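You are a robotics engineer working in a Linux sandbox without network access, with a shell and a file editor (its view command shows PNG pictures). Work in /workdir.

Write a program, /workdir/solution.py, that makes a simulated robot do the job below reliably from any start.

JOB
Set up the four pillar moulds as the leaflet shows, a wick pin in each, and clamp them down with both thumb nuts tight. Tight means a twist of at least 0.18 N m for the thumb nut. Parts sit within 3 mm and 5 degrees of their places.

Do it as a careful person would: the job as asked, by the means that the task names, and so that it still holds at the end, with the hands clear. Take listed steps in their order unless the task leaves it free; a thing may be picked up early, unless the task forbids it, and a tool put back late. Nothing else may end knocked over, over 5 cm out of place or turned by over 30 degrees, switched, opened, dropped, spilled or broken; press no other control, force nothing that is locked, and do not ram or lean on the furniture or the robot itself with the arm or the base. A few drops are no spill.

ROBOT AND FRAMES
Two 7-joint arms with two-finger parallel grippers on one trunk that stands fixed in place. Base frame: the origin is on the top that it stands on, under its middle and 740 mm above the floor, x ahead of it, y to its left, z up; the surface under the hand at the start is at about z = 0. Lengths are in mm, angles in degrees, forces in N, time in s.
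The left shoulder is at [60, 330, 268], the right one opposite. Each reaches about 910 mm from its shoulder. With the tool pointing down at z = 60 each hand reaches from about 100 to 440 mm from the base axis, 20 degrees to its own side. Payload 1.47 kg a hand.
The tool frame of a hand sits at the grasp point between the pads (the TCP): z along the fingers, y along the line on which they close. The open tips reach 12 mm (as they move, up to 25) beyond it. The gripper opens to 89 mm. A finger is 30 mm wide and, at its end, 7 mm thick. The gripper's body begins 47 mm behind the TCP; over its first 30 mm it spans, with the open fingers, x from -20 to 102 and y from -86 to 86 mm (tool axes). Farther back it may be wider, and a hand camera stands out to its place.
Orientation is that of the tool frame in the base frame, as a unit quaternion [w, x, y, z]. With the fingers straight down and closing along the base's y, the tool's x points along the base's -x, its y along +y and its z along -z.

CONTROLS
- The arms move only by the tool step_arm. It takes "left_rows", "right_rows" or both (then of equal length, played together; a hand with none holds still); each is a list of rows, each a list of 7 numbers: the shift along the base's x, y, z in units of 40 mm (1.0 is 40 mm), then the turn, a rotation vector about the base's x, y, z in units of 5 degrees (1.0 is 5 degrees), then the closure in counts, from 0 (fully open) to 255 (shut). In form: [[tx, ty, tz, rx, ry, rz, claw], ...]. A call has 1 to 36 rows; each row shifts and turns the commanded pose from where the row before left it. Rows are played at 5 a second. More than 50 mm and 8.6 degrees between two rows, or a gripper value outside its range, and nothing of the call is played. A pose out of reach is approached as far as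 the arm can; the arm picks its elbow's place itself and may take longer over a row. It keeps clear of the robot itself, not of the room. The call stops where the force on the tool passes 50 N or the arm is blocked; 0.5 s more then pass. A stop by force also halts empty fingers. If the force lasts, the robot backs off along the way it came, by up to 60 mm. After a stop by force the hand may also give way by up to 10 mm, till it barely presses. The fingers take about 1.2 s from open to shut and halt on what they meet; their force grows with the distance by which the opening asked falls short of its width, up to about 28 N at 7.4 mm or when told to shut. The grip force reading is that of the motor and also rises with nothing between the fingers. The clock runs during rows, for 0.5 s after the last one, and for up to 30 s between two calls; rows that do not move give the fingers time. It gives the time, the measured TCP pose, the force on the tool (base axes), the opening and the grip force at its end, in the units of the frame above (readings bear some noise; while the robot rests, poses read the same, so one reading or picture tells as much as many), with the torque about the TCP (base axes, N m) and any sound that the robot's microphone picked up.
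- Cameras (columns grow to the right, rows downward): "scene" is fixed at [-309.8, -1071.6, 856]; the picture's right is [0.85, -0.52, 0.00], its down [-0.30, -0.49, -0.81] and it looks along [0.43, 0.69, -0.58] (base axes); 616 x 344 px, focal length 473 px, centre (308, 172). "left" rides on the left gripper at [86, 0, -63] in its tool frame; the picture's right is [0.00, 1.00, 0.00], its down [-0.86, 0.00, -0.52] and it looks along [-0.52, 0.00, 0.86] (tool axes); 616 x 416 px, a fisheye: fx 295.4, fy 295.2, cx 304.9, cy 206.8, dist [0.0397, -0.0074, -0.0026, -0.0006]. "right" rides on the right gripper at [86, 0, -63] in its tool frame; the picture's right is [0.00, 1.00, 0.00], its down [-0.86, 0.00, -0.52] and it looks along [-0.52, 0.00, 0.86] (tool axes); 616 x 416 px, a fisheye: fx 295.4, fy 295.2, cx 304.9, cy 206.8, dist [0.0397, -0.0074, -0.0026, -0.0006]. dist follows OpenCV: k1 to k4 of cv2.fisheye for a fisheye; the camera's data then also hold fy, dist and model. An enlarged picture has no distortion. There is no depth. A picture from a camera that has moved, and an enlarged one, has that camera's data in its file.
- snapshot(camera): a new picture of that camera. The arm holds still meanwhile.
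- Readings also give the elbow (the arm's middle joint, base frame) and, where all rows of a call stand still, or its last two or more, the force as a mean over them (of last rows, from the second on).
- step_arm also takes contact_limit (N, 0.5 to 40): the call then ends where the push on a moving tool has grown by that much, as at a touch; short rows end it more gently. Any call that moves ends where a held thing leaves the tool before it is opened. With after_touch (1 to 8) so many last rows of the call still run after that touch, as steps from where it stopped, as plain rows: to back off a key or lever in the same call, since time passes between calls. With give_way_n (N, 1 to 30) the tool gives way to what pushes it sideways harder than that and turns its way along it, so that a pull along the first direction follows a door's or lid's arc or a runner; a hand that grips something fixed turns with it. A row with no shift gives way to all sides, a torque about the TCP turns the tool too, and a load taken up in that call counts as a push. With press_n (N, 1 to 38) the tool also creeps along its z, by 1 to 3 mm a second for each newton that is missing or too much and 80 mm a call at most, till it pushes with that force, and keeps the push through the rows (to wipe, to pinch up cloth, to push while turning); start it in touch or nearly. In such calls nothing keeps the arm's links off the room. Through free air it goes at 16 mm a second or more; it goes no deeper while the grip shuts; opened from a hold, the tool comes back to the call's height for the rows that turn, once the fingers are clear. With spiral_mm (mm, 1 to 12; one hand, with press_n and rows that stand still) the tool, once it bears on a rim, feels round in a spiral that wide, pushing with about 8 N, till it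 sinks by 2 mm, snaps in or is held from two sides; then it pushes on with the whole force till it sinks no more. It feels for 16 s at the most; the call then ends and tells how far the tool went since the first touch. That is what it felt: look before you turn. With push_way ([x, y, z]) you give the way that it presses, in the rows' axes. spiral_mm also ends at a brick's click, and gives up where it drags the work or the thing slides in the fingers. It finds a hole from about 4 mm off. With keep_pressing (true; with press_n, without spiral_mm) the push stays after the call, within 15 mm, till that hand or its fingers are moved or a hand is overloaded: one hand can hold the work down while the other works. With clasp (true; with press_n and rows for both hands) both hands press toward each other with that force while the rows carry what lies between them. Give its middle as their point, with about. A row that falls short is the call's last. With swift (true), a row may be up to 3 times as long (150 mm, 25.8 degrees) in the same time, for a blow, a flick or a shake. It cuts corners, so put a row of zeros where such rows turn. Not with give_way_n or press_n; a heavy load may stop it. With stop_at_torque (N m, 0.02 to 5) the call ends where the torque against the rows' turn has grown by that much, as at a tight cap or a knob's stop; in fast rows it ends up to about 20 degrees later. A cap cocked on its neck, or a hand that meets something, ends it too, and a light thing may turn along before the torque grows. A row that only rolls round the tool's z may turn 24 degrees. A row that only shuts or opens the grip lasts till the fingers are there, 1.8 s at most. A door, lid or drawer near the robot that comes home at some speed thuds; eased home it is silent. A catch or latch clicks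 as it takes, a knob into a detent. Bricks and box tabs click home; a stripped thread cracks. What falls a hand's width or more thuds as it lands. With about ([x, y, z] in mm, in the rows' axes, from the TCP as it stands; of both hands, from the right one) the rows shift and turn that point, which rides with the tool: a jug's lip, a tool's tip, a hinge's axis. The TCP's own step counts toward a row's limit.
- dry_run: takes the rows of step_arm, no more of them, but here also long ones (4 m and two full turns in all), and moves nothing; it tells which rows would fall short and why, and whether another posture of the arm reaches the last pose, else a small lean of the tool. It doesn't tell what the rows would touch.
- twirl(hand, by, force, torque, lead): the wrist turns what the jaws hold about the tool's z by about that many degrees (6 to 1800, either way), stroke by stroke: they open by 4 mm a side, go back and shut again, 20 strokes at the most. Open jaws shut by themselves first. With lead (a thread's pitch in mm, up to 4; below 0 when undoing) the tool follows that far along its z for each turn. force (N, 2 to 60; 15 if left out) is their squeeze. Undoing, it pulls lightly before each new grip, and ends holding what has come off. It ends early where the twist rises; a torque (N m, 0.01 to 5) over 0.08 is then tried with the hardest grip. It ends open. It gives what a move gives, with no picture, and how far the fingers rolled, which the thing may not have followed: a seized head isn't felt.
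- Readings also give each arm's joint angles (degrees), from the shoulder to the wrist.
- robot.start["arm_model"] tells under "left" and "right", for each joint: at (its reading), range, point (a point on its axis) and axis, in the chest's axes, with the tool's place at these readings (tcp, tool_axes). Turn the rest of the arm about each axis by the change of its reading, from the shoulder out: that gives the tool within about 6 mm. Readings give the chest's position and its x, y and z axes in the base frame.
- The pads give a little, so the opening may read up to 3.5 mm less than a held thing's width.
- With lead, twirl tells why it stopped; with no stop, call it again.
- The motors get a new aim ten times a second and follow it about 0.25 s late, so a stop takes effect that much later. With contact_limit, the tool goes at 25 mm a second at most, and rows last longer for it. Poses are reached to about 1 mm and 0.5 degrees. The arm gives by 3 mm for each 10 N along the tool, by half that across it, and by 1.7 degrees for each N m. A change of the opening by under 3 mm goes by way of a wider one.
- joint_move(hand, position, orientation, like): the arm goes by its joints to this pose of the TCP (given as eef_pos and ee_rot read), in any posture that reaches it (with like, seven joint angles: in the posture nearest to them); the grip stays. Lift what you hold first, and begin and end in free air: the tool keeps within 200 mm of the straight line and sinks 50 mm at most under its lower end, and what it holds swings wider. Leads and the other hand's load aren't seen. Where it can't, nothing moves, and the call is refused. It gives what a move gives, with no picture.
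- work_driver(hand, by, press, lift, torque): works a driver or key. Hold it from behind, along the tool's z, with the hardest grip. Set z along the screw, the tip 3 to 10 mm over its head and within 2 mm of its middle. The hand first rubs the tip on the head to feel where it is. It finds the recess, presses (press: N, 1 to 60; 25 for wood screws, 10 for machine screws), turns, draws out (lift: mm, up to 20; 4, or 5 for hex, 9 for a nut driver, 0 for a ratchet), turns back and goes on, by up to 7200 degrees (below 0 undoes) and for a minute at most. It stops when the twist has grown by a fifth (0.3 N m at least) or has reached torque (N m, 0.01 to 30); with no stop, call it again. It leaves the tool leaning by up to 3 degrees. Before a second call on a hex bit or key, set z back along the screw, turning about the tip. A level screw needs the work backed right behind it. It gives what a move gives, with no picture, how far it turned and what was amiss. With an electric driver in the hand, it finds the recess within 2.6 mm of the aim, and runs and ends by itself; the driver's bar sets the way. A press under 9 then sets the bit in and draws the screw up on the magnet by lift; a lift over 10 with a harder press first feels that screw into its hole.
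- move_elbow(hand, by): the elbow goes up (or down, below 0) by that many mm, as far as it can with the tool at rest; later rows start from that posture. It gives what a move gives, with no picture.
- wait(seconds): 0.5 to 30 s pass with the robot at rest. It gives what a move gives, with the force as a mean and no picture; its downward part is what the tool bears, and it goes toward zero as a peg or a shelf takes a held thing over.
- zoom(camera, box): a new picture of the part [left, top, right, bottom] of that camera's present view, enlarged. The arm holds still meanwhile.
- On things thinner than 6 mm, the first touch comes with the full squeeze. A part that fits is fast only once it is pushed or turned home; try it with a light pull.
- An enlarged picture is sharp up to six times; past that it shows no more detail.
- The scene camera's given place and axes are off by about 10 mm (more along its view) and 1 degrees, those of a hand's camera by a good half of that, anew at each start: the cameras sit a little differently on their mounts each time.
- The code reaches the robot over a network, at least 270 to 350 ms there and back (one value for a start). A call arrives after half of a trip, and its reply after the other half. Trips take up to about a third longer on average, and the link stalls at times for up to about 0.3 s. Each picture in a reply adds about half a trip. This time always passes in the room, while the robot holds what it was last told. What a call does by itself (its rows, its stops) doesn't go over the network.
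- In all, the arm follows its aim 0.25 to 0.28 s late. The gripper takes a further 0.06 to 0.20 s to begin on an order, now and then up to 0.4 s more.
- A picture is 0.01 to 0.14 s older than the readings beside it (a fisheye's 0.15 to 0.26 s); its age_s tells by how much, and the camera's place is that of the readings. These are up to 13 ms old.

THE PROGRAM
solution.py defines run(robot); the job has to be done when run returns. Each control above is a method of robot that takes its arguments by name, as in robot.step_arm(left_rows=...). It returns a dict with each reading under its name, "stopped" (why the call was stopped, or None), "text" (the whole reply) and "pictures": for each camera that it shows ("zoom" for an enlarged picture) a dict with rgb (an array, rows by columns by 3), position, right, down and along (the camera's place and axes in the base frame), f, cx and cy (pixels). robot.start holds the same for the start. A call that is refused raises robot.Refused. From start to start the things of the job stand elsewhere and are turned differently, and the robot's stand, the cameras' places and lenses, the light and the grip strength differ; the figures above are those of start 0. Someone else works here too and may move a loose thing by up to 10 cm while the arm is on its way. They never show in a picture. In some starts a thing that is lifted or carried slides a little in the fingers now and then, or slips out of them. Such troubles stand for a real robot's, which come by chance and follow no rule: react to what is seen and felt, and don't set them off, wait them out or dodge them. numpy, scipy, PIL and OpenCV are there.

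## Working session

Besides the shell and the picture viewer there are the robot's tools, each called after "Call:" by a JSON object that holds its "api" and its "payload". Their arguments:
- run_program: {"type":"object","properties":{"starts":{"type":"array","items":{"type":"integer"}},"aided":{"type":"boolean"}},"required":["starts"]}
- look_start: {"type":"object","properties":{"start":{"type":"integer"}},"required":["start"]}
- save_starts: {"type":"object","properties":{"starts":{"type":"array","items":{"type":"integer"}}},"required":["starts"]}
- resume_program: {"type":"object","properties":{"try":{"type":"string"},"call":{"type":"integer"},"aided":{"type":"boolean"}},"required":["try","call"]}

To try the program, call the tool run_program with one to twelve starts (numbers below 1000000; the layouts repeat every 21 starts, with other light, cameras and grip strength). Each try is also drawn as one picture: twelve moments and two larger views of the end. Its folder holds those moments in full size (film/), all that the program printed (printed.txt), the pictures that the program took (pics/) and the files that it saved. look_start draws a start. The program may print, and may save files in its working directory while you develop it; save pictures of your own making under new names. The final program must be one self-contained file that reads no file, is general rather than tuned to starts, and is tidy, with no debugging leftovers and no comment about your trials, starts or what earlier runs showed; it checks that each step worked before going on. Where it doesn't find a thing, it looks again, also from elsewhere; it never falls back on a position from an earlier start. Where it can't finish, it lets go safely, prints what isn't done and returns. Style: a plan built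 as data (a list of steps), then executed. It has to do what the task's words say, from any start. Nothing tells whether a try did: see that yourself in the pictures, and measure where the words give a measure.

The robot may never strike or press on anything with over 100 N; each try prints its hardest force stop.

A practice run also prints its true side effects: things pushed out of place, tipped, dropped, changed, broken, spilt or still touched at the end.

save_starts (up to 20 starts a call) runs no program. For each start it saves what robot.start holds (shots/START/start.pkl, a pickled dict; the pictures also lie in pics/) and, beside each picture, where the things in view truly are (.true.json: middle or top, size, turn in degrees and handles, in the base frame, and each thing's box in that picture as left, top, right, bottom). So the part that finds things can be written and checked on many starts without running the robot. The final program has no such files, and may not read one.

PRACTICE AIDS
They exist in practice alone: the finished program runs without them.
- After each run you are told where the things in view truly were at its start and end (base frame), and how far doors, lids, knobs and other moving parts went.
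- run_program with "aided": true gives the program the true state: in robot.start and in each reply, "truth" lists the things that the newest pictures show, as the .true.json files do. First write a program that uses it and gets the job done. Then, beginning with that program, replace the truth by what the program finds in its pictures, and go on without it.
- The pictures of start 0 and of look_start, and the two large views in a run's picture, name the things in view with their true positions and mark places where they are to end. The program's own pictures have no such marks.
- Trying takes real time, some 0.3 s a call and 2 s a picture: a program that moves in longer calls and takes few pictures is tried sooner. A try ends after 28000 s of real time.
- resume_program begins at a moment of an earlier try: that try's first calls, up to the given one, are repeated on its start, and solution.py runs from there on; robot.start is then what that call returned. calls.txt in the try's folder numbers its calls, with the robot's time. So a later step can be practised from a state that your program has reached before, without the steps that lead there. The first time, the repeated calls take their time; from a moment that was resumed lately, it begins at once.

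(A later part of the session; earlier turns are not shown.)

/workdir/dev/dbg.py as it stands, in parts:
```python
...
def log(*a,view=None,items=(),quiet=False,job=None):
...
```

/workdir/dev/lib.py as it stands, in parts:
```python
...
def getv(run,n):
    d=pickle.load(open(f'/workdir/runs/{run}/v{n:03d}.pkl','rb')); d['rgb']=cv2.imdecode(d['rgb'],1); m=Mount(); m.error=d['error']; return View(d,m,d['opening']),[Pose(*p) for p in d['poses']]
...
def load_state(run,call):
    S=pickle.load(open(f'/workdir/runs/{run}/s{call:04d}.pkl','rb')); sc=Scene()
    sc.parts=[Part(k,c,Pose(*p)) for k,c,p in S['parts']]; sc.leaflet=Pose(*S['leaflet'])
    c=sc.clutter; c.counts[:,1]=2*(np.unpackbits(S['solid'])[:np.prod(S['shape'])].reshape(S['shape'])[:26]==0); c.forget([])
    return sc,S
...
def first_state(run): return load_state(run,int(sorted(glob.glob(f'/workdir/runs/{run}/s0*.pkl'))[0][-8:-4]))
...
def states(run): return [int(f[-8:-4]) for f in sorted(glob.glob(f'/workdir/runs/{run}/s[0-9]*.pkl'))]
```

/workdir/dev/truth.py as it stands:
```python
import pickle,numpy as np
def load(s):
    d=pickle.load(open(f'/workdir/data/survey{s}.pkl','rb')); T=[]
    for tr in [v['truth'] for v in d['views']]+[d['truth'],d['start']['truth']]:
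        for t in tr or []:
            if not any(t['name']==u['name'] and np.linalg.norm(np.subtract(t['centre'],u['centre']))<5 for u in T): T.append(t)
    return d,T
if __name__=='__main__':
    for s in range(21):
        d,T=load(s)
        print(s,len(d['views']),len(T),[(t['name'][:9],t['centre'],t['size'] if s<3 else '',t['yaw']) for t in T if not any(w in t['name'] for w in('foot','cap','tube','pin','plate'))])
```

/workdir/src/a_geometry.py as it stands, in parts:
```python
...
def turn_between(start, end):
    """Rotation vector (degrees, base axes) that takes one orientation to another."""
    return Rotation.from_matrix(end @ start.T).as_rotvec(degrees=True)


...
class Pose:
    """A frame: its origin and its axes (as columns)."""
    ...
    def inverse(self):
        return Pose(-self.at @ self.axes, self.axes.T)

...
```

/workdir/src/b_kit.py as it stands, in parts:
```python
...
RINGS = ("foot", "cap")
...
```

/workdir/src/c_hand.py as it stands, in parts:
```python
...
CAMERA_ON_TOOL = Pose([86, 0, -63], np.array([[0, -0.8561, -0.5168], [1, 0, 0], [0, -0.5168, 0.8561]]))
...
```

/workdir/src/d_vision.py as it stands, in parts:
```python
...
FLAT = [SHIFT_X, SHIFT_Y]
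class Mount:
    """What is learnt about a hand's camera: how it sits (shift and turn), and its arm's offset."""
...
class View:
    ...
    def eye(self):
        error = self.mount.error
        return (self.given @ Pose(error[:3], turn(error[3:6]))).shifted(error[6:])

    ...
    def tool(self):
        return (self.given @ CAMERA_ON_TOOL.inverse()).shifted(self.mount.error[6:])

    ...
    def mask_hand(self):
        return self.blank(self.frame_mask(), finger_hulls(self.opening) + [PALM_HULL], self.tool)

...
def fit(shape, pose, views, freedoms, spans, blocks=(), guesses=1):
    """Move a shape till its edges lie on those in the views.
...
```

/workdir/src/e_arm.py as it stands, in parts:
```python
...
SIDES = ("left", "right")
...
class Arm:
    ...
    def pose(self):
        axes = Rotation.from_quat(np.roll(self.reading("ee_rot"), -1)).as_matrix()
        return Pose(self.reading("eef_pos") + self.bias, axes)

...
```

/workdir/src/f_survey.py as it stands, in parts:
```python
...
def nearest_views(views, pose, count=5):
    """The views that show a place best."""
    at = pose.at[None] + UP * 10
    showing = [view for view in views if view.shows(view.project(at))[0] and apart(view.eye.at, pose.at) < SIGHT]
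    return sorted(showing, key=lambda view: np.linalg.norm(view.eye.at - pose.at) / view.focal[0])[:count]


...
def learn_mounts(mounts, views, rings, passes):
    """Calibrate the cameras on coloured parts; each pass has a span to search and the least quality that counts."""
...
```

View /tmp/t.png

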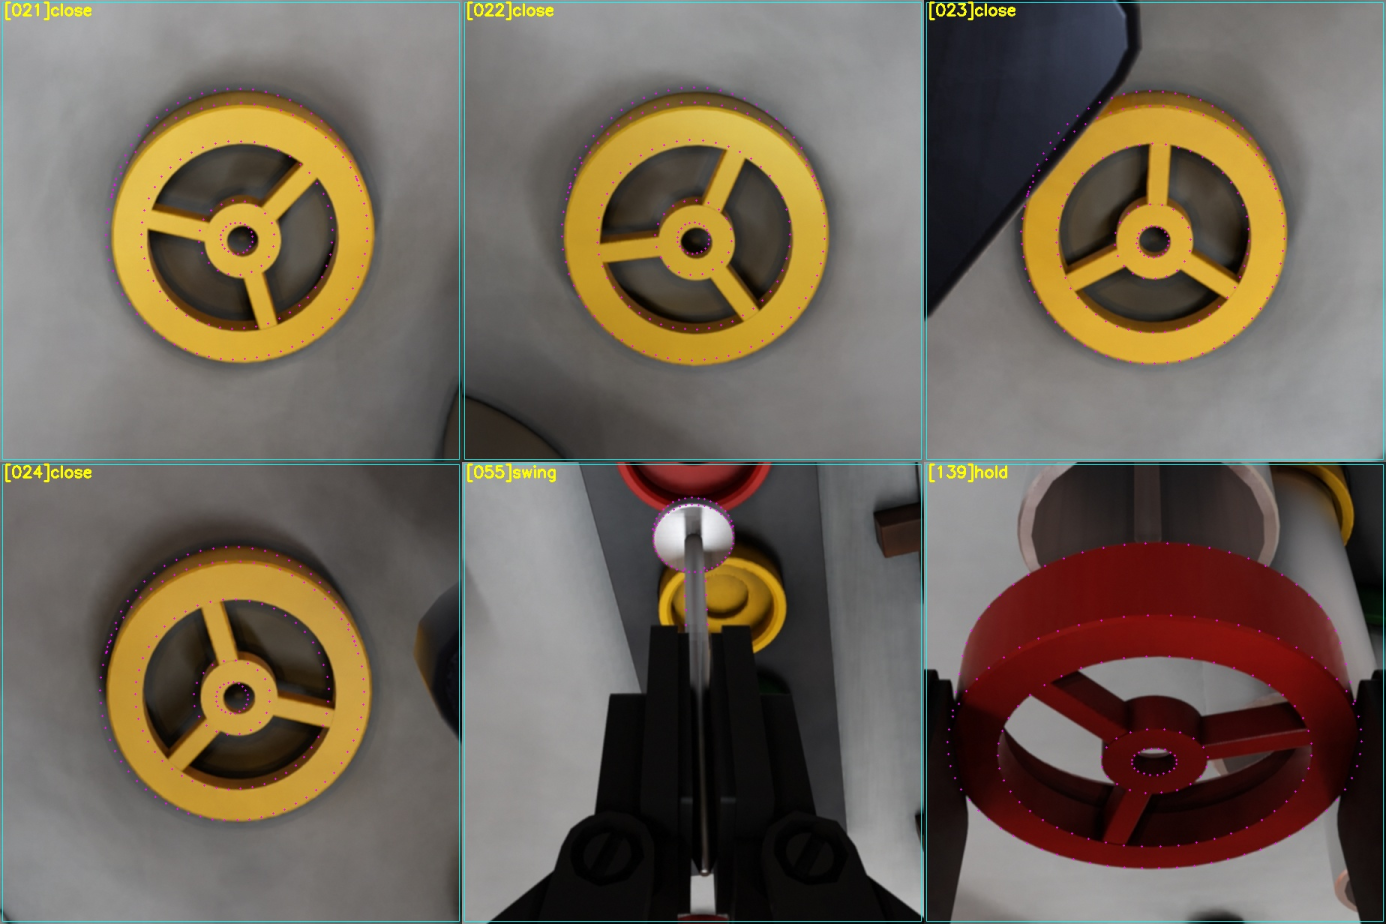

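```bash
cd /workdir && cat > dev/holdstat.py <<'E'
import glob,re,numpy as np,sys
np.set_printoptions(precision=2,suppress=True,linewidth=200)
def vec(s): return [np.array(x.split(),float) for x in re.findall(r'\[([-\d. e]+)\]',s)]
for r in sorted(glob.glob('runs/0[23]*')):
    L=open(r+'/log.txt').read().splitlines(); side=None; D={'left':[],'right':[]}; P={'left':[],'right':[]}; first=False; M=None
    for l in L:
        if l.startswith('mounts'): M=vec(l)
        if l.startswith('=='): side='left' if ' left ' in l else 'right'; first=True; kind=l.split()[1:3]
        if l.startswith('hold') and first and 'nut' not in kind: D[side].append(vec(l)[0]); first=False
        if l.startswith('swing') and first: P[side].append(vec(l)[0]); first=False
    print(r[5:].ljust(13),*[f"| {s[0]} z{m[2]:6.1f} n{len(D[s]):2d} {np.median(D[s],0) if D[s] else '':} pin {np.round(np.median(P[s],0)[0],1) if P[s] else ''}".ljust(52) for s,m in zip(D,M)])
E
python3 dev/holdstat.py
```

```text
021_start16   | l z   6.0 n 0  pin                                 | r z   9.9 n 0  pin                                
021_start17   | l z   7.7 n 0  pin                                 | r z   1.0 n 0  pin                                
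021_start18   | l z  -5.3 n 0  pin                                 | r z  10.4 n 0  pin                                
021_start2    | l z  -3.6 n 0  pin                                 | r z   2.2 n 0  pin                                
021_start20   | l z  -6.8 n 0  pin                                 | r z  -0.0 n 0  pin                                
025_start100  | l z  -5.5 n 9 [-0.92 -0.52  0.57] pin -0.2         | r z  -1.4 n 3 [-0.24 -0.43  0.28] pin             
025_start103  | l z -13.5 n 9 [-0.76 -0.26  0.35] pin -1.1         | r z  -4.1 n 6 [-0.59 -0.21  0.75] pin -0.3        
025_start65   | l z   3.0 n10 [-0.86 -0.38  0.54] pin 0.3          | r z   8.9 n 2 [-0.23 -0.3  -0.17] pin 0.9         
025_start77   | l z  16.7 n10 [-0.77 -0.08  0.51] pin -0.0         | r z   7.6 n 3 [-0.09 -0.16 -0.23] pin             
025_start85   | l z   4.5 n12 [-0.41  0.1   0.  ] pin 0.1          | r z   2.3 n 0  pin                                
025_start86   | l z  -1.7 n10 [-1.04 -0.35  0.6 ] pin -0.5         | r z   3.4 n 2 [-0.37  0.07 -0.18] pin 1.0         
025_start88   | l z   2.9 n 7 [-0.78 -0.39  0.66] pin -0.2         | r z   2.1 n 6 [-0.65 -0.57  0.17] pin             
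025_start89   | l z  -3.0 n 9 [-2.01 -0.37  0.22] pin -1.6         | r z   1.6 n 3 [ 0.2  -0.31 -0.53] pin             
025_start90   | l z   0.8 n10 [-0.48 -0.34  0.05] pin -0.1         | r z  -0.3 n 2 [-0.75 -0.4  -0.01] pin             
025_start92   | l z   8.7 n 8 [-0.56 -0.76  0.3 ] pin 0.3          | r z  -3.3 n 4 [-0.5  -0.86  0.02] pin             
025_start95   | l z   0.7 n 7 [-1.07 -0.12  0.69] pin -0.7         | r z  -5.0 n 5 [-0.58  0.1   0.1 ] pin -0.4        
025_start97   | l z   0.8 n11 [-0.54 -0.12  0.01] pin -0.9         | r z  -9.3 n 1 [-0.24 -0.13  0.01] pin             
026_start101  | l z  -1.1 n10 [-0.32 -0.35 -0.03] pin 0.4          | r z  -6.0 n 2 [-0.26 -0.71 -0.14] pin -0.4        
026_start106  | l z  -7.7 n12 [-0.61 -0.41  0.12] pin -0.5         | r z   4.7 n 0  pin                                
026_start107  | l z   6.4 n10 [-0.76 -0.65  0.81] pin 0.3          | r z   6.7 n 2 [-0.48 -0.02  0.01] pin -1.0        
026_start128  | l z  -7.8 n 9 [-1.31 -0.49  0.69] pin -0.3         | r z   0.2 n 5 [-0.13 -0.16 -0.33] pin -0.1        
026_start77   | l z  16.5 n 9 [-0.67 -0.16  0.57] pin -0.3         | r z   7.4 n 4 [-0.21 -0.21 -0.4 ] pin             
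026_start84   | l z  -5.1 n 4 [-1.3  -0.47  0.72] pin              | r z  -4.7 n 8 [-0.3  -0.24 -0.2 ] pin -0.3        
026_start87   | l z  -4.7 n 8 [-1.1  -0.47  0.59] pin 0.1          | r z   1.5 n 5 [ 0.08 -0.48 -0.44] pin -0.3        
026_start91   | l z  -4.8 n 6 [-0.71 -0.37  0.15] pin -0.9         | r z   5.9 n 6 [-0.21 -0.4   0.05] pin -0.1        
026_start93   | l z   3.9 n 7 [-0.76 -0.08  0.35] pin -0.4         | r z  -2.0 n 7 [-1.01  0.41  0.6 ] pin -0.3        
026_start94   | l z  -9.5 n 7 [-1.07 -0.49  0.52] pin -0.2         | r z -11.3 n 5 [-0.06 -0.1  -0.27] pin -0.5        
026_start96   | l z   1.9 n 8 [-1.08 -0.01  0.66] pin -1.0         | r z  13.9 n 4 [-0.14  0.15 -0.44] pin -1.2        
026_start99   | l z  10.1 n 8 [-0.53 -0.51  0.17] pin 0.4          | r z   5.9 n 4 [-0.42 -0.3  -0.23] pin -0.1        Traceback (most recent call last):
  File "/workdir/dev/holdstat.py", line 11, in <module>
    print(r[5:].ljust(13),*[f"| {s[0]} z{m[2]:6.1f} n{len(D[s]):2d} {np.median(D[s],0) if D[s] else '':} pin {np.round(np.median(P[s],0)[0],1) if P[s] else ''}".ljust(52) for s,m in zip(D,M)])
                                                                                                                                                                                      ~~~^^^^^
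TypeError: 'NoneType' object is not iterable
```

Call:
{"api": "save_starts", "payload": {"starts": [147,148]}}

```text
shots/147: start.pkl, pics/000_scene.true.json, pics/000_right.true.json, pics/000_left.true.json
shots/148: start.pkl, pics/000_scene.true.json, pics/000_right.true.json, pics/000_left.true.json
```

```bash
cd /workdir && sed -i "s#runs/0\[23\]\*#runs/029*')+glob.glob('runs/03*#" dev/holdstat.py && python3 dev/holdstat.py; python3 - <<'E'
import json,glob
T={}
for f in glob.glob('/workdir/shots/147/pics/*.true.json'):
    d=json.load(open(f))
    for t in (d if isinstance(d,list) else d.get('things',d)):
        T[str(t.get('name'))+str([round(x) for x in t.get('middle',t.get('top'))])]=t
for k,t in sorted(T.items()): print(k, t.get('middle',t.get('top')))
E
grep found runs/031_start147/log.txt | head -30
```

```text
029_start105  | l z   7.9 n 4 [-0.95 -0.67  0.71] pin              | r z   1.8 n 8 [-0.48 -0.41  0.01] pin -0.6        
029_start106  | l z  -7.3 n12 [-0.74 -0.36 -0.01] pin -0.1         | r z   4.8 n 0  pin                                
029_start110  | l z  -5.2 n 9 [-0.56 -0.22  0.24] pin 0.4          | r z  -5.1 n 3 [-0.03 -0.1  -0.51] pin             
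029_start111  | l z  10.5 n 9 [-0.61 -0.14  0.27] pin -0.3         | r z   1.1 n 3 [-0.07 -0.38 -0.11] pin             
029_start114  | l z   2.7 n 7 [-0.94 -0.48  0.81] pin              | r z   2.2 n 7 [-0.59 -0.32  0.42] pin -0.2        
029_start118  | l z   6.1 n12 [-0.96 -0.45  0.35] pin -0.6         | r z  -5.3 n 1 [ 0.03 -0.16 -0.47] pin 1.0         
029_start119  | l z  -1.6 n 8 [-0.89 -0.29  0.12] pin -0.5         | r z   1.2 n 4 [-0.35  0.01 -0.27] pin             
029_start121  | l z   6.5 n 9 [-1.08 -0.24  0.61] pin -0.6         | r z  -6.8 n 3 [-0.32 -0.23  0.07] pin -1.1        
029_start123  | l z   5.4 n10 [-0.81 -0.2   0.41] pin -0.4         | r z  -4.7 n 2 [-0.22 -0.22 -0.51] pin             
029_start124  | l z   0.4 n10 [-0.83 -0.46  0.42] pin -1.0         | r z  -8.7 n 3 [-0.77 -0.28  0.35] pin -0.6        
029_start125  | l z  -9.2 n 7 [-0.97 -0.51  1.02] pin              | r z   9.7 n 5 [-0.5  -0.15  0.15] pin -0.2        
029_start91   | l z  -4.9 n 6 [-0.73 -0.32  0.06] pin -0.3         | r z   6.2 n 8 [-0.51 -0.32 -0.08] pin 0.0         
030_start129  | l z -10.9 n 8 [-0.88 -0.14  0.38] pin -0.1         | r z  -3.3 n 5 [-0.11  0.27  0.26] pin -0.8        
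030_start130  | l z   7.0 n 8 [-0.65 -0.23 -0.06] pin 0.4          | r z  -5.4 n 5 [-0.44 -0.7   0.13] pin -1.0        
030_start133  | l z  12.7 n 6 [-0.66 -0.26  0.15] pin              | r z   1.8 n 6 [-0.38 -0.28  0.05] pin -0.2        
030_start134  | l z  -1.0 n 8 [-0.67 -0.31  0.54] pin 0.4          | r z  -0.8 n 4 [-0.47 -0.47 -0.09] pin             
030_start135  | l z   8.8 n10 [-0.74 -0.34  0.32] pin -0.2         | r z   1.9 n 6 [-0.9  -0.47  0.21] pin -0.0        
030_start136  | l z   8.3 n 7 [-0.55 -0.04  0.15] pin              | r z  -5.0 n 5 [-0.52  0.02  0.06] pin -0.5        
030_start137  | l z   3.8 n 7 [-1.06 -0.61  0.64] pin -0.2         | r z   2.3 n 5 [-0.41 -0.4  -0.15] pin -0.4        
030_start138  | l z   3.4 n 5 [-0.94 -0.6   0.48] pin -0.4         | r z  -3.1 n 8 [-0.83 -0.56  0.64] pin 0.4         
030_start141  | l z  -3.5 n 8 [-1.14 -0.33  0.66] pin -0.5         | r z   2.6 n 4 [-0.38 -0.35  0.  ] pin             
030_start143  | l z  -1.6 n10 [-0.86 -0.47  0.7 ] pin 1.0          | r z  -3.5 n 2 [-0.44 -0.21 -0.27] pin -0.4        
030_start145  | l z -13.6 n 9 [-0.83 -0.33  0.74] pin 0.3          | r z   4.3 n 3 [-0.57 -0.26  0.04] pin -0.5        
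030_start149  | l z  -0.6 n11 [-0.37 -0.46  0.61] pin -0.1         | r z  -5.8 n 2 [-0.49 -0.05 -0.32] pin -0.0        
031_start147  | l z   6.9 n 7 [-1.06 -0.55  0.65] pin -1.0         | r z -19.9 n 7 [ 2.44 -0.13  0.24] pin 3.0         
031_start148  | l z  14.6 n13 [-0.59  0.   -0.04] pin -0.5         | r z  -1.6 n 0  pin 0.1                            
031_start152  | l z  -0.8 n11 [-0.95 -0.33  0.5 ] pin -0.2         | r z -10.4 n 1 [-0.39 -0.51  0.02] pin             
031_start153  | l z  -4.1 n 9 [-0.66 -0.44  0.36] pin 0.1          | r z   4.9 n 3 [-0.04 -0.55 -0.22] pin -0.9        
031_start154  | l z   4.5 n 6 [-0.64 -0.42  0.55] pin 0.1          | r z  -0.7 n 6 [-0.03 -0.33 -0.08] pin 0.5         
031_start158  | l z  -8.3 n 7 [-1.08 -0.45  0.42] pin              | r z  -4.8 n 5 [-0.44 -0.16  0.07] pin 1.0         
031_start160  | l z  -5.1 n11 [-0.63 -0.67  0.23] pin -0.1         | r z  -9.1 n 1 [ 0.06 -0.55 -0.77] pin             
031_start161  | l z   4.1 n 8 [-0.63 -0.67  0.32] pin -1.0         | r z  -5.2 n 4 [-0.04 -0.74 -0.35] pin             
031_start163  | l z  -2.3 n 9 [-1.03 -0.26  0.38] pin 0.1          | r z  -3.1 n 3 [-0.97 -0.32  0.15] pin             
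031_start165  | l z  -4.0 n 9 [-0.87 -0.19  0.34] pin -0.0         | r z  -8.0 n 4 [-0.21 -0.16 -0.14] pin             
031_start167  | l z  -6.4 n 7 [-1.13 -0.44  0.53] pin              | r z   2.4 n 5 [-0.49 -0.06 -0.01] pin -0.4        
031_start170  | l z  -8.2 n11 [-0.87 -0.62  0.86] pin -0.5         | r z  -0.2 n 2 [-0.13 -0.36 -0.24] pin -1.0        
found green foot [  39.78 -122.02    0.  ] 0.0 1.0 
found blue foot [ 87.81 189.85   0.  ] 0.0 1.0 
found red cap [ 271.09 -344.93    0.  ] 0.0 1.0 
found blue cap [ 346.55 -555.52    0.  ] 0.0 1.0 
found red foot [330.78 150.55   0.  ] 0.0 0.97 
found green cap [ 490.39 -491.84    0.  ] 0.0 0.97 
found yellow cap [109.7 -14.6   0. ] 0.0 0.9 
found yellow foot [82.04 74.69  0.  ] 0.0 0.73 
found plate [339.94 -93.03   0.  ] 0.0 0.91 
found green tube [302.87 282.81   0.  ] 0.0 0.91 
found red tube [208.01  -9.5    0.  ] 0.0 0.85 
found yellow tube [617.28 163.86   0.  ] 0.0 0.84 
found blue tube [501.31  79.54   0.  ] 0.0 0.8 
found bar [ 438.57 -159.26   13.34] 0.35 0.78 
found pin [ 387.98 -319.74    0.  ] 0.0 0.88 
found pin [ 325.07 -435.04    0.  ] 0.0 0.86 
found pin [ 434.09 -428.23    0.  ] 0.0 0.84 
found pin [ 357.87 -393.04    0.  ] 0.0 0.82 
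found nut [224.47 171.94   0.  ] 0.0 0.99 
found nut [ 180.76 -324.1     0.  ] 0.0 0.99 Traceback (most recent call last):
  File "<stdin>", line 6, in <module>
TypeError: 'NoneType' object is not iterable
```

```bash
cd /workdir && head -c 600 shots/147/pics/000_scene.true.json; echo; cat > dev/cal147.py <<'E'
exec(open('/workdir/dev/lib.py').read())
run=sys.argv[1]
sc,S=first_state(run)
L=open(f'/workdir/runs/{run}/log.txt').read().split('mounts')[0].splitlines()
M={s:Mount() for s in SIDES}; V=[]
for l in L:
    if l.startswith(('station','close')):
        side=l.split()[1]; v=getv(run,int(l.split('[')[-1].split(']')[0]))[0]; v.tag=l.strip(); print(l,v.mount.error) if l.startswith('close') else 0
        v.mount=M[side]; V.append(v)
for s in SIDES: M[s].error=S['arms'][s][0].copy()
for v in V: v.open_pixels=v.mask_hand()
rings=[p for p in sc.parts if p.kind in RINGS]
for p in rings:
    print(p,p.pose.at)
    for v in nearest_views(V,p.pose,99):
        f=fit(p.shape,p.pose,[v],FLAT,[3,3])
        if f.scans and f.scans[0].scale<1.9: print('   ',v.tag,f.pose.at-p.pose.at,round(f.quality,2),round(f.scans[0].share,2),round(f.scans[0].scale,2))
for k in range(4):
    t=time.time(); learn_mounts(list(M.values()),V,rings,((3,0.7),)); print(M['left'].error,M['right'].error,time.time()-t)
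E
python3 dev/cal147.py 031_start147
```

```text
{"time_s": 0.0, "things": [{"name": "mould base plate", "centre": [339.0, -93.0, 70.0], "size": [330.0, 90.0, 140.0], "yaw": -94.0, "tilt": 0, "foot_top_z": [0.0, 140.0], "box": [297, 114, 349, 194]}, {"name": "red mould foot", "centre": [330.0, 151.0, 10.0], "size": [58.0, 58.0, 20.0], "yaw": 29.0, "tilt": 0, "foot_top_z": [0.0, 20.0], "box": [277, 120, 290, 132]}, {"name": "wick pin", "centre": [387.0, -319.0, 50.0], "size": [22.0, 22.0, 100.0], "yaw": -115.0, "tilt": 0, "foot_top_z": [0.0, 100.0], "box": [359, 177, 365, 196]}, {"name": "widest mould tube", "centre": [207.0, -9.0, 45.0], "si
close left [017] [ 5.06 -1.53  7.19 -0.    0.09  0.09 -0.18  0.2  -0.03]
close left [018] [ 5.06 -1.53  7.19 -0.    0.09  0.09 -0.18  0.2  -0.03]
close left [019] [ 5.06 -1.53  7.19 -0.    0.09  0.09 -0.18  0.2  -0.03]
close left [020] [ 5.06 -1.53  7.19 -0.    0.09  0.09 -0.18  0.2  -0.03]
close right [021] [ -2.54   2.45 -20.37   0.84   0.04  -0.05   0.18  -0.19   0.09]
close right [022] [ -2.54   2.45 -20.37   0.84   0.04  -0.05   0.18  -0.19   0.09]
close right [023] [ -2.54   2.45 -20.37   0.84   0.04  -0.05   0.18  -0.19   0.09]
close right [024] [ -2.54   2.45 -20.37   0.84   0.04  -0.05   0.18  -0.19   0.09]
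red foot [330.46 150.37   0.  ]
    close left [020] [0.06 0.09 0.  ] 0.99 1.0 0.16
    close left [019] [-0.02 -0.08  0.  ] 0.97 1.0 0.16
    close left [017] [-0.08 -0.16  0.  ] 0.98 1.0 0.16
    close left [018] [-0.03  0.14  0.  ] 1.0 1.0 0.16
    station left [013] [0.36 0.17 0.  ] 0.91 1.0 1.36
    station left [016] [ 0.21 -0.09  0.  ] 1.0 1.0 1.36
    station left [015] [ 0.71 -0.02  0.  ] 1.0 1.0 1.43
    station left [014] [ 0.21 -0.11  0.  ] 1.0 1.0 1.45
    station right [007] [0.07 0.25 0.  ] 1.0 1.0 1.51
    station right [006] [0.88 0.67 0.  ] 0.74 1.0 1.73
    station right [008] [-0.56  0.29  0.  ] 0.94 1.0 1.75
    station left [009] [ 0.14 -0.22  0.  ] 1.0 1.0 1.81
yellow foot [82.39 71.41  0.  ]
    station left [014] [ 0.3  -0.22  0.  ] 0.81 1.0 1.36
    station right [006] [-0.18  3.21  0.  ] 0.47 1.0 1.56
    station left [015] [-1.13  0.38  0.  ] 0.87 1.0 1.62
    station right [007] [-0.34  1.78  0.  ] 0.67 1.0 1.69
green foot [  39.92 -121.91    0.  ]
    station right [006] [-0.41  0.54  0.  ] 1.0 1.0 1.49
    station left [014] [-0.16 -0.29  0.  ] 1.0 1.0 1.59
    station left [015] [ 0.06 -0.15  0.  ] 1.0 1.0 1.73
    station right [005] [-1.11  0.98  0.  ] 0.82 0.87 1.79
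    station right [007] [-0.08 -0.33  0.  ] 0.9 1.0 1.8
blue foot [ 87.87 189.95   0.  ]
    station left [014] [ 0.45 -0.06  0.  ] 1.0 1.0 1.39
    station left [013] [-0.11  0.06  0.  ] 1.0 1.0 1.57
    station left [015] [-0.53  0.2   0.  ] 1.0 1.0 1.72
    station right [006] [-0.27  0.27  0.  ] 1.0 1.0 1.74
    station right [007] [-0.35 -0.52  0.  ] 0.96 1.0 1.78
red cap [ 271.3  -344.87    0.  ]
    station right [005] [0.06 0.31 0.  ] 1.0 1.0 1.49
    station right [001] [ 0.05 -0.02  0.  ] 1.0 1.0 1.56
    station right [003] [ 0.29 -0.45  0.  ] 1.0 1.0 1.58
    station right [008] [-0.15 -0.01  0.  ] 1.0 1.0 1.69
    station right [006] [ 0.04 -0.33  0.  ] 1.0 1.0 1.7
    station right [004] [-1.5   0.27  0.  ] 1.0 0.77 1.8
yellow cap [109.21 -14.5    0.  ]
    close right [024] [-0.1   0.08  0.  ] 0.94 1.0 0.15
    close right [023] [-0.04 -0.01  0.  ] 0.85 1.0 0.15
    close right [022] [-0.03 -0.11  0.  ] 0.91 1.0 0.15
    close right [021] [0.13 0.04 0.  ] 0.93 1.0 0.15
    station left [014] [-0.35  0.97  0.  ] 0.9 1.0 1.41
    station right [006] [1.21 0.07 0.  ] 0.86 1.0 1.47
    station left [015] [ 0.72 -0.82  0.  ] 0.91 1.0 1.56
    station right [007] [0.29 0.25 0.  ] 0.96 1.0 1.64
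    station left [013] [ 0.02 -0.61  0.  ] 1.0 0.63 1.77
green cap [ 490.37 -491.52    0.  ]
    station right [003] [-0.21 -0.    0.  ] 1.0 1.0 1.45
    station right [004] [-0.02  0.51  0.  ] 0.8 1.0 1.51
    station right [001] [-0.06 -0.21  0.  ] 1.0 1.0 1.53
    station right [005] [ 0.28 -0.07  0.  ] 1.0 1.0 1.74
    station right [008] [ 0.12 -0.69  0.  ] 0.99 1.0 1.89
blue cap [ 346.68 -555.16    0.  ]
    station right [001] [-0.21  0.26  0.  ] 0.94 1.0 1.42
    station right [003] [-0.1  -0.12  0.  ] 1.0 1.0 1.53
    station right [002] [0.31 0.06 0.  ] 1.0 1.0 1.61
    station right [005] [ 0.21 -0.47  0.  ] 1.0 1.0 1.78
[ 4.41 -3.6   6.93 -0.25  0.15  0.16 -0.2   0.13 -0.29] [ -4.17   1.71 -19.93   0.76   0.22  -0.03   0.23  -0.09  -0.01] 0.8915863037109375
[ 4.41 -3.6   6.93 -0.25  0.15  0.16 -0.19  0.12 -0.29] [ -4.17   1.71 -19.93   0.76   0.22  -0.03   0.22  -0.09  -0.01] 0.8899734020233154
[ 4.41 -3.6   6.93 -0.25  0.15  0.16 -0.2   0.12 -0.28] [ -4.17   1.71 -19.93   0.76   0.22  -0.03   0.23  -0.09  -0.01] 0.4946002960205078
[ 4.41 -3.6   6.93 -0.25  0.16  0.16 -0.19  0.13 -0.28] [ -4.16   1.71 -19.93   0.76   0.22  -0.03   0.22  -0.09  -0.01] 0.7492125034332275
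```

```bash
cd /workdir && cat > /tmp/a.py <<'E'
exec(open('/workdir/dev/lib.py').read())
for s in sorted(glob.glob('/workdir/shots/*/start.pkl')):
    d=pickle.load(open(s,'rb')); out=[]
    for side in SIDES:
        p=d['pictures'][side]; tool=Pose(d[side+'_eef_pos'],Rotation.from_quat(np.roll(d[side+'_ee_rot'],-1)).as_matrix())
        cam=Pose(p['position'],np.column_stack([p[n] for n in('right','down','along')])); c=tool.inverse()@cam
        out+=[c.at,turn_between(CAMERA_ON_TOOL.axes,c.axes),round(p['f'],1),round(p['cx'],1),round(p['cy'],1)]
    print(s.split('/')[-2],*out)
for r in ('031_start147','031_start148','031_start152'):
    sc,S=load_state(r,states(r)[-1]); print(r,[S['arms'][s][1] for s in SIDES])
E
python3 /tmp/a.py
```

```text
0 [ 85.4   0.8 -63.4] [ 0.05  0.   -0.09] 295.4 304.9 206.8 [ 85.8   0.3 -62.5] [ 0.07 -0.   -0.06] 295.4 304.9 206.8
1 [ 86.8  -0.8 -63.6] [ 0.06  0.   -0.02] 295.4 304.9 206.8 [ 86.6  -0.5 -62.7] [ 0.06 -0.02 -0.04] 295.4 304.9 206.8
10 [ 87.1   1.4 -63.5] [ 0.01 -0.08  0.01] 295.4 304.9 206.8 [ 86.5   0.8 -62.2] [ 0.03 -0.05 -0.03] 295.4 304.9 206.8
11 [ 85.8  -1.4 -63.4] [-0.03  0.06  0.03] 295.4 304.9 206.8 [ 86.4  -0.6 -62.1] [-0.02  0.05  0.05] 295.4 304.9 206.8
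12 [ 84.8    0.57 -63.4 ] [-0.07 -0.02  0.12] 295.4 304.9 206.8 [ 85.5   0.4 -62.2] [-0.05 -0.05  0.02] 295.4 304.9 206.8
13 [ 87.5  -0.7 -63.3] [ 0.06 -0.04 -0.02] 295.4 304.9 206.8 [ 86.77  -0.5  -62.67] [0.11 0.   0.03] 295.4 304.9 206.8
14 [ 85.   -0.2 -63.4] [ 0.08 -0.03 -0.01] 295.4 304.9 206.8 [ 86.5   0.  -61.9] [ 0.06 -0.05  0.02] 295.4 304.9 206.8
147 [ 85.7   -1.03 -63.5 ] [-0.06 -0.13  0.06] 295.4 304.9 206.8 [ 83.4  -0.6 -57.8] [-0.06 -0.09 -0.03] 295.4 304.9 206.8
148 [ 85.1    0.17 -63.5 ] [-0.02 -0.    0.15] 295.4 304.9 206.8 [ 85.7   0.2 -62.6] [-0.01  0.03  0.03] 295.4 304.9 206.8
15 [ 86.3   1.1 -63.5] [ 0.05 -0.04 -0.03] 295.4 304.9 206.8 [ 86.1   0.3 -62.5] [ 0.04 -0.01 -0.02] 295.4 304.9 206.8
16 [ 87.1  -0.4 -63.6] [-0.08 -0.13 -0.06] 295.4 304.9 206.8 [ 86.37   0.1  -62.77] [-0.03 -0.04 -0.  ] 295.4 304.9 206.8
17 [ 86.8  -1.2 -63.7] [ 0.01 -0.05 -0.05] 295.4 304.9 206.8 [ 86.8   -0.43 -62.2 ] [ 0.04 -0.08  0.06] 295.4 304.9 206.8
18 [ 86.7  -0.9 -63.6] [ 0.05 -0.05 -0.07] 295.4 304.9 206.8 [ 86.8  -0.6 -62.3] [ 0.08 -0.11 -0.06] 295.4 304.9 206.8
19 [ 85.3  -0.9 -63.6] [ 0.02  0.04 -0.09] 295.4 304.9 206.8 [ 85.68  -0.53 -62.87] [0.01 0.1  0.02] 295.4 304.9 206.8
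2 [ 84.8  -0.8 -63.4] [-0.   -0.07  0.02] 295.4 304.9 206.8 [ 85.4  -0.4 -62. ] [ 0.03 -0.12  0.01] 295.4 304.9 206.8
20 [ 87.    0.1 -63.4] [-0.02 -0.03  0.03] 295.4 304.9 206.8 [ 86.57   0.47 -62.77] [-0.03  0.02  0.12] 295.4 304.9 206.8
21 [ 86.    1.5 -63.6] [ 0.02 -0.02 -0.02] 295.4 304.9 206.8 [ 85.9   0.7 -62.3] [ 0.   -0.03 -0.  ] 295.4 304.9 206.8
22 [ 86.9   0.6 -63.4] [ 0.    0.04 -0.04] 295.4 304.9 206.8 [ 86.4   0.5 -62.2] [0.03 0.   0.  ] 295.4 304.9 206.8
3 [ 86.3   -0.93 -63.4 ] [-0.01  0.1   0.12] 295.4 304.9 206.8 [ 86.5   -0.53 -62.5 ] [-0.01  0.07  0.11] 295.4 304.9 206.8
4 [ 86.3   0.9 -63.5] [ 0.1  -0.02  0.  ] 295.4 304.9 206.8 [ 86.     0.57 -62.6 ] [ 0.09 -0.03  0.09] 295.4 304.9 206.8
5 [ 85.3  -1.3 -63.6] [-0.03 -0.02 -0.09] 295.4 304.9 206.8 [ 86.   -0.9 -62.4] [-0.04  0.   -0.08] 295.4 304.9 206.8
6 [ 86.   -1.  -63.5] [ 0.04  0.04 -0.05] 295.4 304.9 206.8 [ 86.3   -0.43 -62.4 ] [0.06 0.02 0.06] 295.4 304.9 206.8
7 [ 84.7  -0.3 -63.5] [0.12 0.   0.02] 295.4 304.9 206.8 [ 85.28  -0.2  -62.57] [0.14 0.05 0.08] 295.4 304.9 206.8
8 [ 84.77   0.07 -63.77] [-0.01  0.06  0.14] 295.4 304.9 206.8 [ 85.5  -0.4 -62.2] [-0.03  0.02  0.05] 295.4 304.9 206.8
9 [ 87.8   0.  -63.7] [-0.02 -0.05 -0.02] 295.4 304.9 206.8 [ 87.     0.27 -62.5 ] [-0.01 -0.07  0.1 ] 295.4 304.9 206.8
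031_start147 [array([ 0.86, -1.16,  0.6 ]), array([ 0.07, -0.11, -5.38])]
031_start148 [array([1.02, 0.56, 0.53]), array([ 0.39,  0.15, -0.38])]
031_start152 [array([-1.21, -0.68,  0.51]), array([-0.79, -0.24, -0.4 ])]
```

```bash
cd /workdir && cat dev/truth.py | head -30; ls data | head; cat > /tmp/a.py <<'E'
exec(open('/workdir/dev/lib.py').read())
d,T=load(3); print(d.keys(), d['views'][0].keys())
E
python3 /tmp/a.py; head -c 1500 runs/031_start147/calls.txt; ls runs/031_start147 | grep -v "^[osv][0-9]"; grep -n "CAMERA_ON_TOOL\|\.tool\b\|biases\|\.bias" src/*.py dev/dbg.py dev/lib.py dev/x_mix.py
```

```text
import pickle,numpy as np
def load(s):
    d=pickle.load(open(f'/workdir/data/survey{s}.pkl','rb')); T=[]
    for tr in [v['truth'] for v in d['views']]+[d['truth'],d['start']['truth']]:
        for t in tr or []:
            if not any(t['name']==u['name'] and np.linalg.norm(np.subtract(t['centre'],u['centre']))<5 for u in T): T.append(t)
    return d,T
if __name__=='__main__':
    for s in range(21):
        d,T=load(s)
        print(s,len(d['views']),len(T),[(t['name'][:9],t['centre'],t['size'] if s<3 else '',t['yaw']) for t in T if not any(w in t['name'] for w in('foot','cap','tube','pin','plate'))])
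mount0.pkl
mount1.pkl
mount10.pkl
mount11.pkl
mount12.pkl
mount13.pkl
mount14.pkl
mount15.pkl
mount16.pkl
mount17.pkl
dict_keys(['views', 'scene', 'truth', 'start']) dict_keys(['hand', 'pic', 'truth', 'pos', 'rot'])
1 1.4 s step_arm
2 2.9 s step_arm
3 6.8 s joint_move
4 10.7 s joint_move
5 11.1 s dry_run
6 14.4 s step_arm
7 14.8 s snapshot
8 15.3 s dry_run
9 19.2 s step_arm
10 20.8 s move_elbow
11 21.2 s snapshot
12 21.7 s dry_run
13 24.6 s step_arm
14 27.3 s step_arm
15 27.6 s snapshot
16 28.1 s dry_run
17 32.0 s step_arm
18 35.1 s step_arm
19 35.4 s snapshot
20 36.0 s dry_run
21 39.7 s step_arm
22 40.1 s snapshot
23 40.7 s dry_run
24 43.7 s step_arm
25 46.0 s move_elbow
26 46.4 s snapshot
27 47.0 s dry_run
28 49.4 s step_arm
29 51.9 s step_arm
30 53.7 s move_elbow
31 54.1 s snapshot
32 54.7 s dry_run
33 58.6 s step_arm
34 58.9 s snapshot
35 59.5 s dry_run
36 63.7 s step_arm
37 67.3 s step_arm
38 70.7 s step_arm
39 71.8 s step_arm
40 72.8 s step_arm
41 75.2 s joint_move
42 75.6 s dry_run
43 78.8 s step_arm
44 79.2 s snapshot
45 79.8 s dry_run
46 83.7 s step_arm
47 85.4 s move_elbow
48 85.7 s snapshot
49 86.3 s dry_run
50 89.2 s step_arm
51 91.8 s step_arm
52 92.2 s snapshot
53 92.7 s dry_run
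54 95.8 s step_arm
55 98.9 s step_arm
56 99.3 s snapshot
57 99.9 s dry_run
58 103.6 s step_arm
59 105.2 s move_elbow
60 105.6 s snapshot
61 106.2 s dry_run
62 109.3 s step_arm
63 111.3 s move_elbow
64 111.6 s snapshot
65 112.2 s dry_run
66 114.6 s step_arm
67 117.1 s step_arm
68 119.0 s move_elbow
69 119.4 s snapshot
70 119.9 s dry_run
71 123.6 s step_arm
72 123.9 s snapshot
73 154.4 s dry_run
74 157.3 s step_arm
75 157.7 s zoom
76 158.3 s dry_run
77 161.2 s step_arm
78 163.8 s step_arm
79 164.2 s zcalls.txt
film
film.png
joints.txt
log.txt
pics
printed.txt
solution.py
src/c_hand.py:3:CAMERA_ON_TOOL = Pose([86, 0, -63], np.array([[0, -0.8561, -0.5168], [1, 0, 0], [0, -0.5168, 0.8561]]))
src/d_vision.py:37:        return (self.given @ CAMERA_ON_TOOL.inverse()).shifted(self.mount.error[6:])
src/d_vision.py:59:        return self.blank(self.frame_mask(), finger_hulls(self.opening) + [PALM_HULL], self.tool)
src/e_arm.py:113:        self.biases = []
src/e_arm.py:122:        return np.mean(self.biases, axis=0) + self.mount.error[6:]
src/e_arm.py:127:        return Pose(self.reading("eef_pos") + self.bias, axes)
src/e_arm.py:151:        self.biases.append(view.tool.at - self.mount.error[6:] - self.reading("eef_pos"))
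src/e_arm.py:159:        camera = (self.pose @ CAMERA_ON_TOOL).shifted(-self.mount.error[6:])
src/e_arm.py:228:            reply = self.link.call("joint_move", hand=self.side, position=(pose.at - self.bias).tolist(),
src/g_scene.py:248:            hidden = hidden_by(blocks, tool.apply(CAMERA_ON_TOOL.at) + UP * 20, np.array([at + UP * 10]))[0]
src/h_hands.py:207:        tool, shape = view.tool, HELD_PIN_SHAPE if part.kind == "pin" else part.shape
src/i_survey.py:11:    return tool.shifted([x, y * MIRROR[side], STATION_Z] - tool.apply(CAMERA_ON_TOOL.at))
dev/dbg.py:20:        arms={s:(a.mount.error,np.mean(a.biases,axis=0),a.claw,{k:v for k,v in a.lens.items() if k!='rgb'}) for s,a in h.arms.items()}),open('s%04d.pkl'%_C[0],'wb'))
```

```bash
cd /workdir && cat > /tmp/a.py <<'E'
exec(open('/workdir/dev/lib.py').read())
for s in range(21):
    d,T=load(s); out=[]
    for side in SIDES:
        A=[];B=[]
        for v in d['views']:
            if v['hand']!=side: continue
            p=v['pic']; axes=Rotation.from_matrix(np.column_stack([p[n] for n in('right','down','along')])).as_matrix()
            B.append((Pose(p['position'],axes)@CAMERA_ON_TOOL.inverse()).at-v['pos']); A.append(np.column_stack([np.eye(3),axes[:,2]]))
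        A=np.vstack(A); b=np.concatenate(B); x=np.linalg.solve(A.T@A+np.diag([.02,.02,.02,.002]),A.T@b)
        out+=[len(B),x,np.std(B,0),round((A@x-b).std(),2)]
    print(s,*out)
E
python3 /tmp/a.py
```

```text
0 6 [ 0.79  0.59  0.08 -0.59] [0.09 0.15 0.13] 0.11 6 [ 0.45  0.18 -0.96 -0.78] [0.21 0.23 0.13] 0.17
1 6 [-0.7  -1.02 -0.19 -0.7 ] [0.31 0.27 0.29] 0.28 6 [-0.25 -0.27 -0.39 -0.14] [0.17 0.23 0.12] 0.18
2 6 [ 1.51 -0.55  0.55 -0.13] [0.29 0.34 0.08] 0.26 6 [ 0.75 -0.4  -0.83 -0.43] [0.2  0.27 0.13] 0.2
3 6 [-0.13 -1.    0.54 -0.01] [0.27 0.2  0.16] 0.22 6 [-0.34 -0.36 -0.26 -0.02] [0.18 0.21 0.25] 0.22
4 6 [ 0.21  0.85  0.39 -0.14] [0.27 0.27 0.19] 0.24 6 [ 0.03  0.32 -0.75 -0.45] [0.14 0.3  0.13] 0.2
5 6 [ 0.81 -1.13  0.35 -0.35] [0.24 0.15 0.24] 0.21 6 [ 0.33 -0.63 -1.59 -1.06] [0.26 0.16 0.12] 0.14
6 6 [-0.18 -1.05 -0.1  -0.63] [0.12 0.3  0.18] 0.2 6 [-0.13 -0.49 -0.75 -0.48] [0.17 0.14 0.11] 0.13
7 6 [ 1.69 -0.54  1.3   0.42] [0.14 0.34 0.22] 0.24 6 [ 0.79 -0.24 -1.35 -0.72] [0.22 0.2  0.2 ] 0.19
8 6 [ 1.47 -0.25  0.05 -0.77] [0.18 0.16 0.08] 0.12 6 [ 0.59 -0.13 -1.35 -0.91] [0.45 0.5  0.16] 0.38
9 6 [-1.47 -0.13  0.14 -0.37] [0.26 0.36 0.35] 0.32 6 [-0.61  0.07 -0.75 -0.22] [0.14 0.16 0.16] 0.15
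10 6 [-0.72  0.78  1.6   0.93] [0.36 0.23 0.24] 0.26 6 [-0.31  0.65 -0.58 -0.03] [0.16 0.12 0.19] 0.16
11 6 [ 0.45 -1.32  1.11  0.38] [0.28 0.16 0.14] 0.19 6 [-0.11 -0.44 -0.67 -0.39] [0.28 0.04 0.12] 0.17
12 6 [1.28 0.49 0.62 0.19] [0.21 0.19 0.37] 0.27 6 [ 0.57  0.33 -1.24 -0.76] [0.31 0.23 0.27] 0.26
13 6 [-1.27 -0.88 -0.27 -0.85] [0.25 0.14 0.11] 0.15 6 [-0.6  -0.22 -1.19 -0.75] [0.21 0.17 0.17] 0.16
14 6 [ 1.39 -0.13 -0.23 -0.89] [0.29 0.18 0.21] 0.21 6 [ 0.79 -0.15 -7.11 -6.63] [1.2  0.76 0.06] 0.19
15 6 [-0.08  0.83  0.19 -0.2 ] [0.15 0.12 0.15] 0.14 6 [ 0.09  0.53 -0.41 -0.14] [0.39 0.14 0.05] 0.24
16 6 [-0.9  -0.27 -0.46 -1.07] [0.39 0.27 0.14] 0.26 6 [-0.14  0.35  0.51  0.98] [0.12 0.4  0.23] 0.25
17 6 [-0.61 -1.48  0.32 -0.48] [0.2  0.15 0.15] 0.16 6 [-0.46 -0.61 -1.47 -0.93] [0.23 0.13 0.18] 0.15
18 6 [-0.81 -1.52 -0.17 -0.83] [0.2  0.34 0.2 ] 0.24 6 [-0.44 -0.7  -1.19 -0.53] [0.28 0.44 0.24] 0.32
19 6 [ 0.86 -0.77  1.47  0.63] [0.19 0.33 0.44] 0.33 6 [ 0.3  -0.53 -0.21  0.1 ] [0.19 0.31 0.23] 0.25
20 6 [-0.78  0.11  0.09 -0.46] [0.29 0.29 0.24] 0.27 6 [-0.41  0.41 -0.16  0.15] [0.13 0.2  0.1 ] 0.15
```

```bash
cd /workdir && cat > /tmp/a.py <<'E'
exec(open('/workdir/dev/lib.py').read())
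d,T=load(14); st=d['start']; print(st.keys())
print(pickle.load(open('/workdir/data/mount14.pkl','rb')))
side='right'
def rel(p,pos,rot):
    tool=Pose(pos,Rotation.from_quat(np.roll(rot,-1)).as_matrix()); cam=Pose(p['position'],np.column_stack([p[n] for n in('right','down','along')])); return (tool.inverse()@cam).at
if 'pictures' in st: print(rel(st['pictures'][side],st[side+'_eef_pos'],st[side+'_ee_rot']))
for v in d['views']:
    if v['hand']==side: print(rel(v['pic'],v['pos'],v['rot']),v['pos'])
for r in sorted(glob.glob('/workdir/runs/0*')):
    r=r.split('/')[-1]
    if states(r):
        S=pickle.load(open(f'/workdir/runs/{r}/s{states(r)[-1]:04d}.pkl','rb')); b=[S['arms'][s][1] for s in SIDES]
        if max(abs(b[0][2]-.5),abs(b[1][2]+.4))>0.5: print(r,b,[S['arms'][s][0][:3] for s in SIDES])
E
python3 /tmp/a.py
```

```text
dict_keys(['stopped', 'text', 'time', 'left_eef_pos', 'left_ee_rot', 'left_ft_force', 'left_torque', 'left_grip_width', 'left_finger_force', 'left_joint angles', 'left_elbow', 'right_eef_pos', 'right_ee_rot', 'right_ft_force', 'right_torque', 'right_grip_width', 'right_finger_force', 'right_joint angles', 'right_elbow', 'chest position', 'chest axes', 'truth', 'pictures', 'arm_model'])
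{'left': array([ 1.27,  4.92, -2.37, -0.08,  0.01, -0.49, -0.16,  0.09,  0.02]), 'right': array([ 1.07,  8.63,  7.52,  0.31,  0.01, -0.3 ,  0.17, -0.09, -0.  ])}
[ 86.5   0.  -61.9]
[ 86.25   0.13 -62.01] [485.6, -149.7, 320.7]
[ 87.15   0.87 -61.77] [350.1, -59.7, 320.9]
[ 87.82   0.17 -61.69] [111.3, -110.5, 321.2]
[ 87.74  -0.5  -61.74] [270.8, -250.4, 321.3]
[ 86.97  -0.59 -61.83] [501.6, -400.5, 321.7]
[ 88.    -0.08 -61.5 ] [274.1, -499.5, 321.2]
025_start89 [array([ 0.46, -1.01, -0.3 ]), array([ 0.06, -0.57, -0.29])] [array([ 2.65,  7.26, -3.04]), array([-3.88, -8.74,  1.61])]
031_start147 [array([ 0.86, -1.16,  0.6 ]), array([ 0.07, -0.11, -5.38])] [array([ 4.41, -3.6 ,  6.92]), array([ -4.19,   1.71, -19.9 ])]
```

```bash
cd /workdir && sed -n '/green cap would not go in/,$p' runs/031_start147/log.txt | cut -c1-420 | head -12; grep -c . runs/031_start147/log.txt; sed -n '/green cap would not go in/,$p' runs/031_start147/log.txt | wc -l; tail -22 runs/031_start147/joints.txt; tail -12 runs/031_start147/printed.txt | cut -c1-400
```

```text
TROUBLE the green cap would not go in 
TROUBLE there is no place to put the green cap down 
TROUBLE there is no place to put the green cap down 
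TROUBLE there is no place to put the green cap down 
TROUBLE there is no place to put the green cap down 
TROUBLE there is no place to put the green cap down 
CRASH Traceback (most recent call last):
  File "solution.py", line 2457, in work
    job.recover(trouble)
    ~~~~~~~~~~~^^^^^^^^^
  File "solution.py", line 2141, in recover
    hands.put_aside()
495
27
1194 2410 step_arm right | 338 -136 146 | 31 -17 6 148 -2 51 -49 | 27 -347 560 | 0 -0 -0 w44 | 
1195 2411 step_arm right | 338 -137 146 | 31 -17 5 149 -2 51 -49 | 25 -344 562 | -0 -0 -0 w44 | 
1196 2412 step_arm right | 338 -137 145 | 31 -17 5 149 -2 51 -49 | 28 -345 564 | 0 -0 0 w44 | 
1197 2413 step_arm right | 338 -137 146 | 31 -17 5 148 -2 51 -49 | 28 -345 564 | 0 -1 -1 w44 | 
1198 2415 step_arm right | 338 -137 141 | 31 -16 5 149 -2 50 -49 | 28 -342 563 | 1 1 -0 w44 | stopped in row 4 (right hand): the force on the tool changed by as muc
1199 2416 step_arm right | 339 -136 140 | 31 -16 5 149 -2 50 -49 | 30 -343 565 | -1 1 8 w44 | 
1200 2433 step_arm right | 339 -135 140 | 31 -16 6 149 -2 50 -48 | 28 -340 563 | -1 -0 9 w44 | 
1201 2435 step_arm right | 336 -136 144 | 31 -17 6 149 -2 50 -48 | 26 -344 560 | 0 -0 -0 w44 | 
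1202 2436 step_arm right | 337 -137 164 | 31 -19 6 147 -2 55 -48 | 17 -348 562 | 0 0 -0 w44 | 
1203 2437 step_arm right | 336 -136 255 | 31 -25 5 136 -1 71 -50 | -8 -367 554 | 0 -0 0 w44 | 
1204 2440 step_arm right | 336 -136 256 | 31 -25 5 136 -1 71 -50 | -8 -367 554 | -0 0 -0 w44 | 
1205 2441 step_arm right | 336 -136 256 | 31 -25 5 136 -1 71 -50 | -8 -367 554 | -0 0 -0 w44 | 
1206 2455 step_arm right | 336 -136 140 | 31 -17 6 149 -2 50 -48 | 28 -341 564 | 0 0 1 w44 | stopped in row 31 (right hand): the force on the tool changed by as mu
1207 2456 step_arm right | 336 -136 140 | 31 -17 6 149 -2 50 -48 | 26 -345 565 | 0 -0 -1 w56 | 
1208 2457 step_arm right | 336 -136 183 | 31 -21 6 145 -1 58 -49 | 8 -354 561 | -0 -0 0 w56 | 
1209 2459 step_arm right | 337 -136 203 | 31 -23 6 143 -1 62 -50 | 3 -358 559 | -1 -1 -0 w56 | 
1210 2460 step_arm right | 336 -135 205 | 31 -23 6 143 -1 62 -49 | 3 -357 559 | -1 0 -1 w56 | 
1212 2464 step_arm right | 407 -451 299 | -1 -21 -15 125 -6 77 -18 | 4 -342 560 | -0 0 1 w56 | 
1213 2468 step_arm right | 200 -699 385 | -27 -19 -34 107 -11 89 11 | -4 -328 559 | 1 1 -0 w56 | 
1214 2468 step_arm right | 200 -699 386 | -27 -19 -34 107 -11 89 11 | -4 -328 559 | 0 -0 -0 w56 | 
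1215 2470 step_arm right | 201 -698 385 | -27 -19 -33 107 -11 89 11 | -2 -331 558 | 0 -0 -1 w56 | 
1216 2472 joint_move right | 200 -700 386 | -75 -15 5 107 1 88 -0 | 55 -305 567 | -0 -1 0 w56 | 
set in the cap of the yellow mould: the yellow cap is not where it was
set in the cap of the yellow mould: the right arm did not get through (stopped in row 11 (right hand): the held thing left the tool; the commanded pose is now the measured one)
set in the cap of the yellow mould: the yellow cap is not on its seat
set in the cap of the green mould: the green cap would not go in
set in the cap of the green mould: there is no place to put the green cap down
set in the cap of the green mould: there is no place to put the green cap down
set in the cap of the green mould: there is no place to put the green cap down
set in the cap of the green mould: there is no place to put the green cap down
set in the cap of the green mould: there is no place to put the green cap down
Stopped: could not set in the cap of the green mould.
While clearing away: there is no place to put the green cap down.
Not done: set in the cap of the green mould; set in the cap of the blue mould; set in the bar; screw on the nut at the red end; run down the nut at the red end; screw on the nut at the blue end; run down the nut at the blue end; tighten the nut at the blue end; tighten the nut at the red end.
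```

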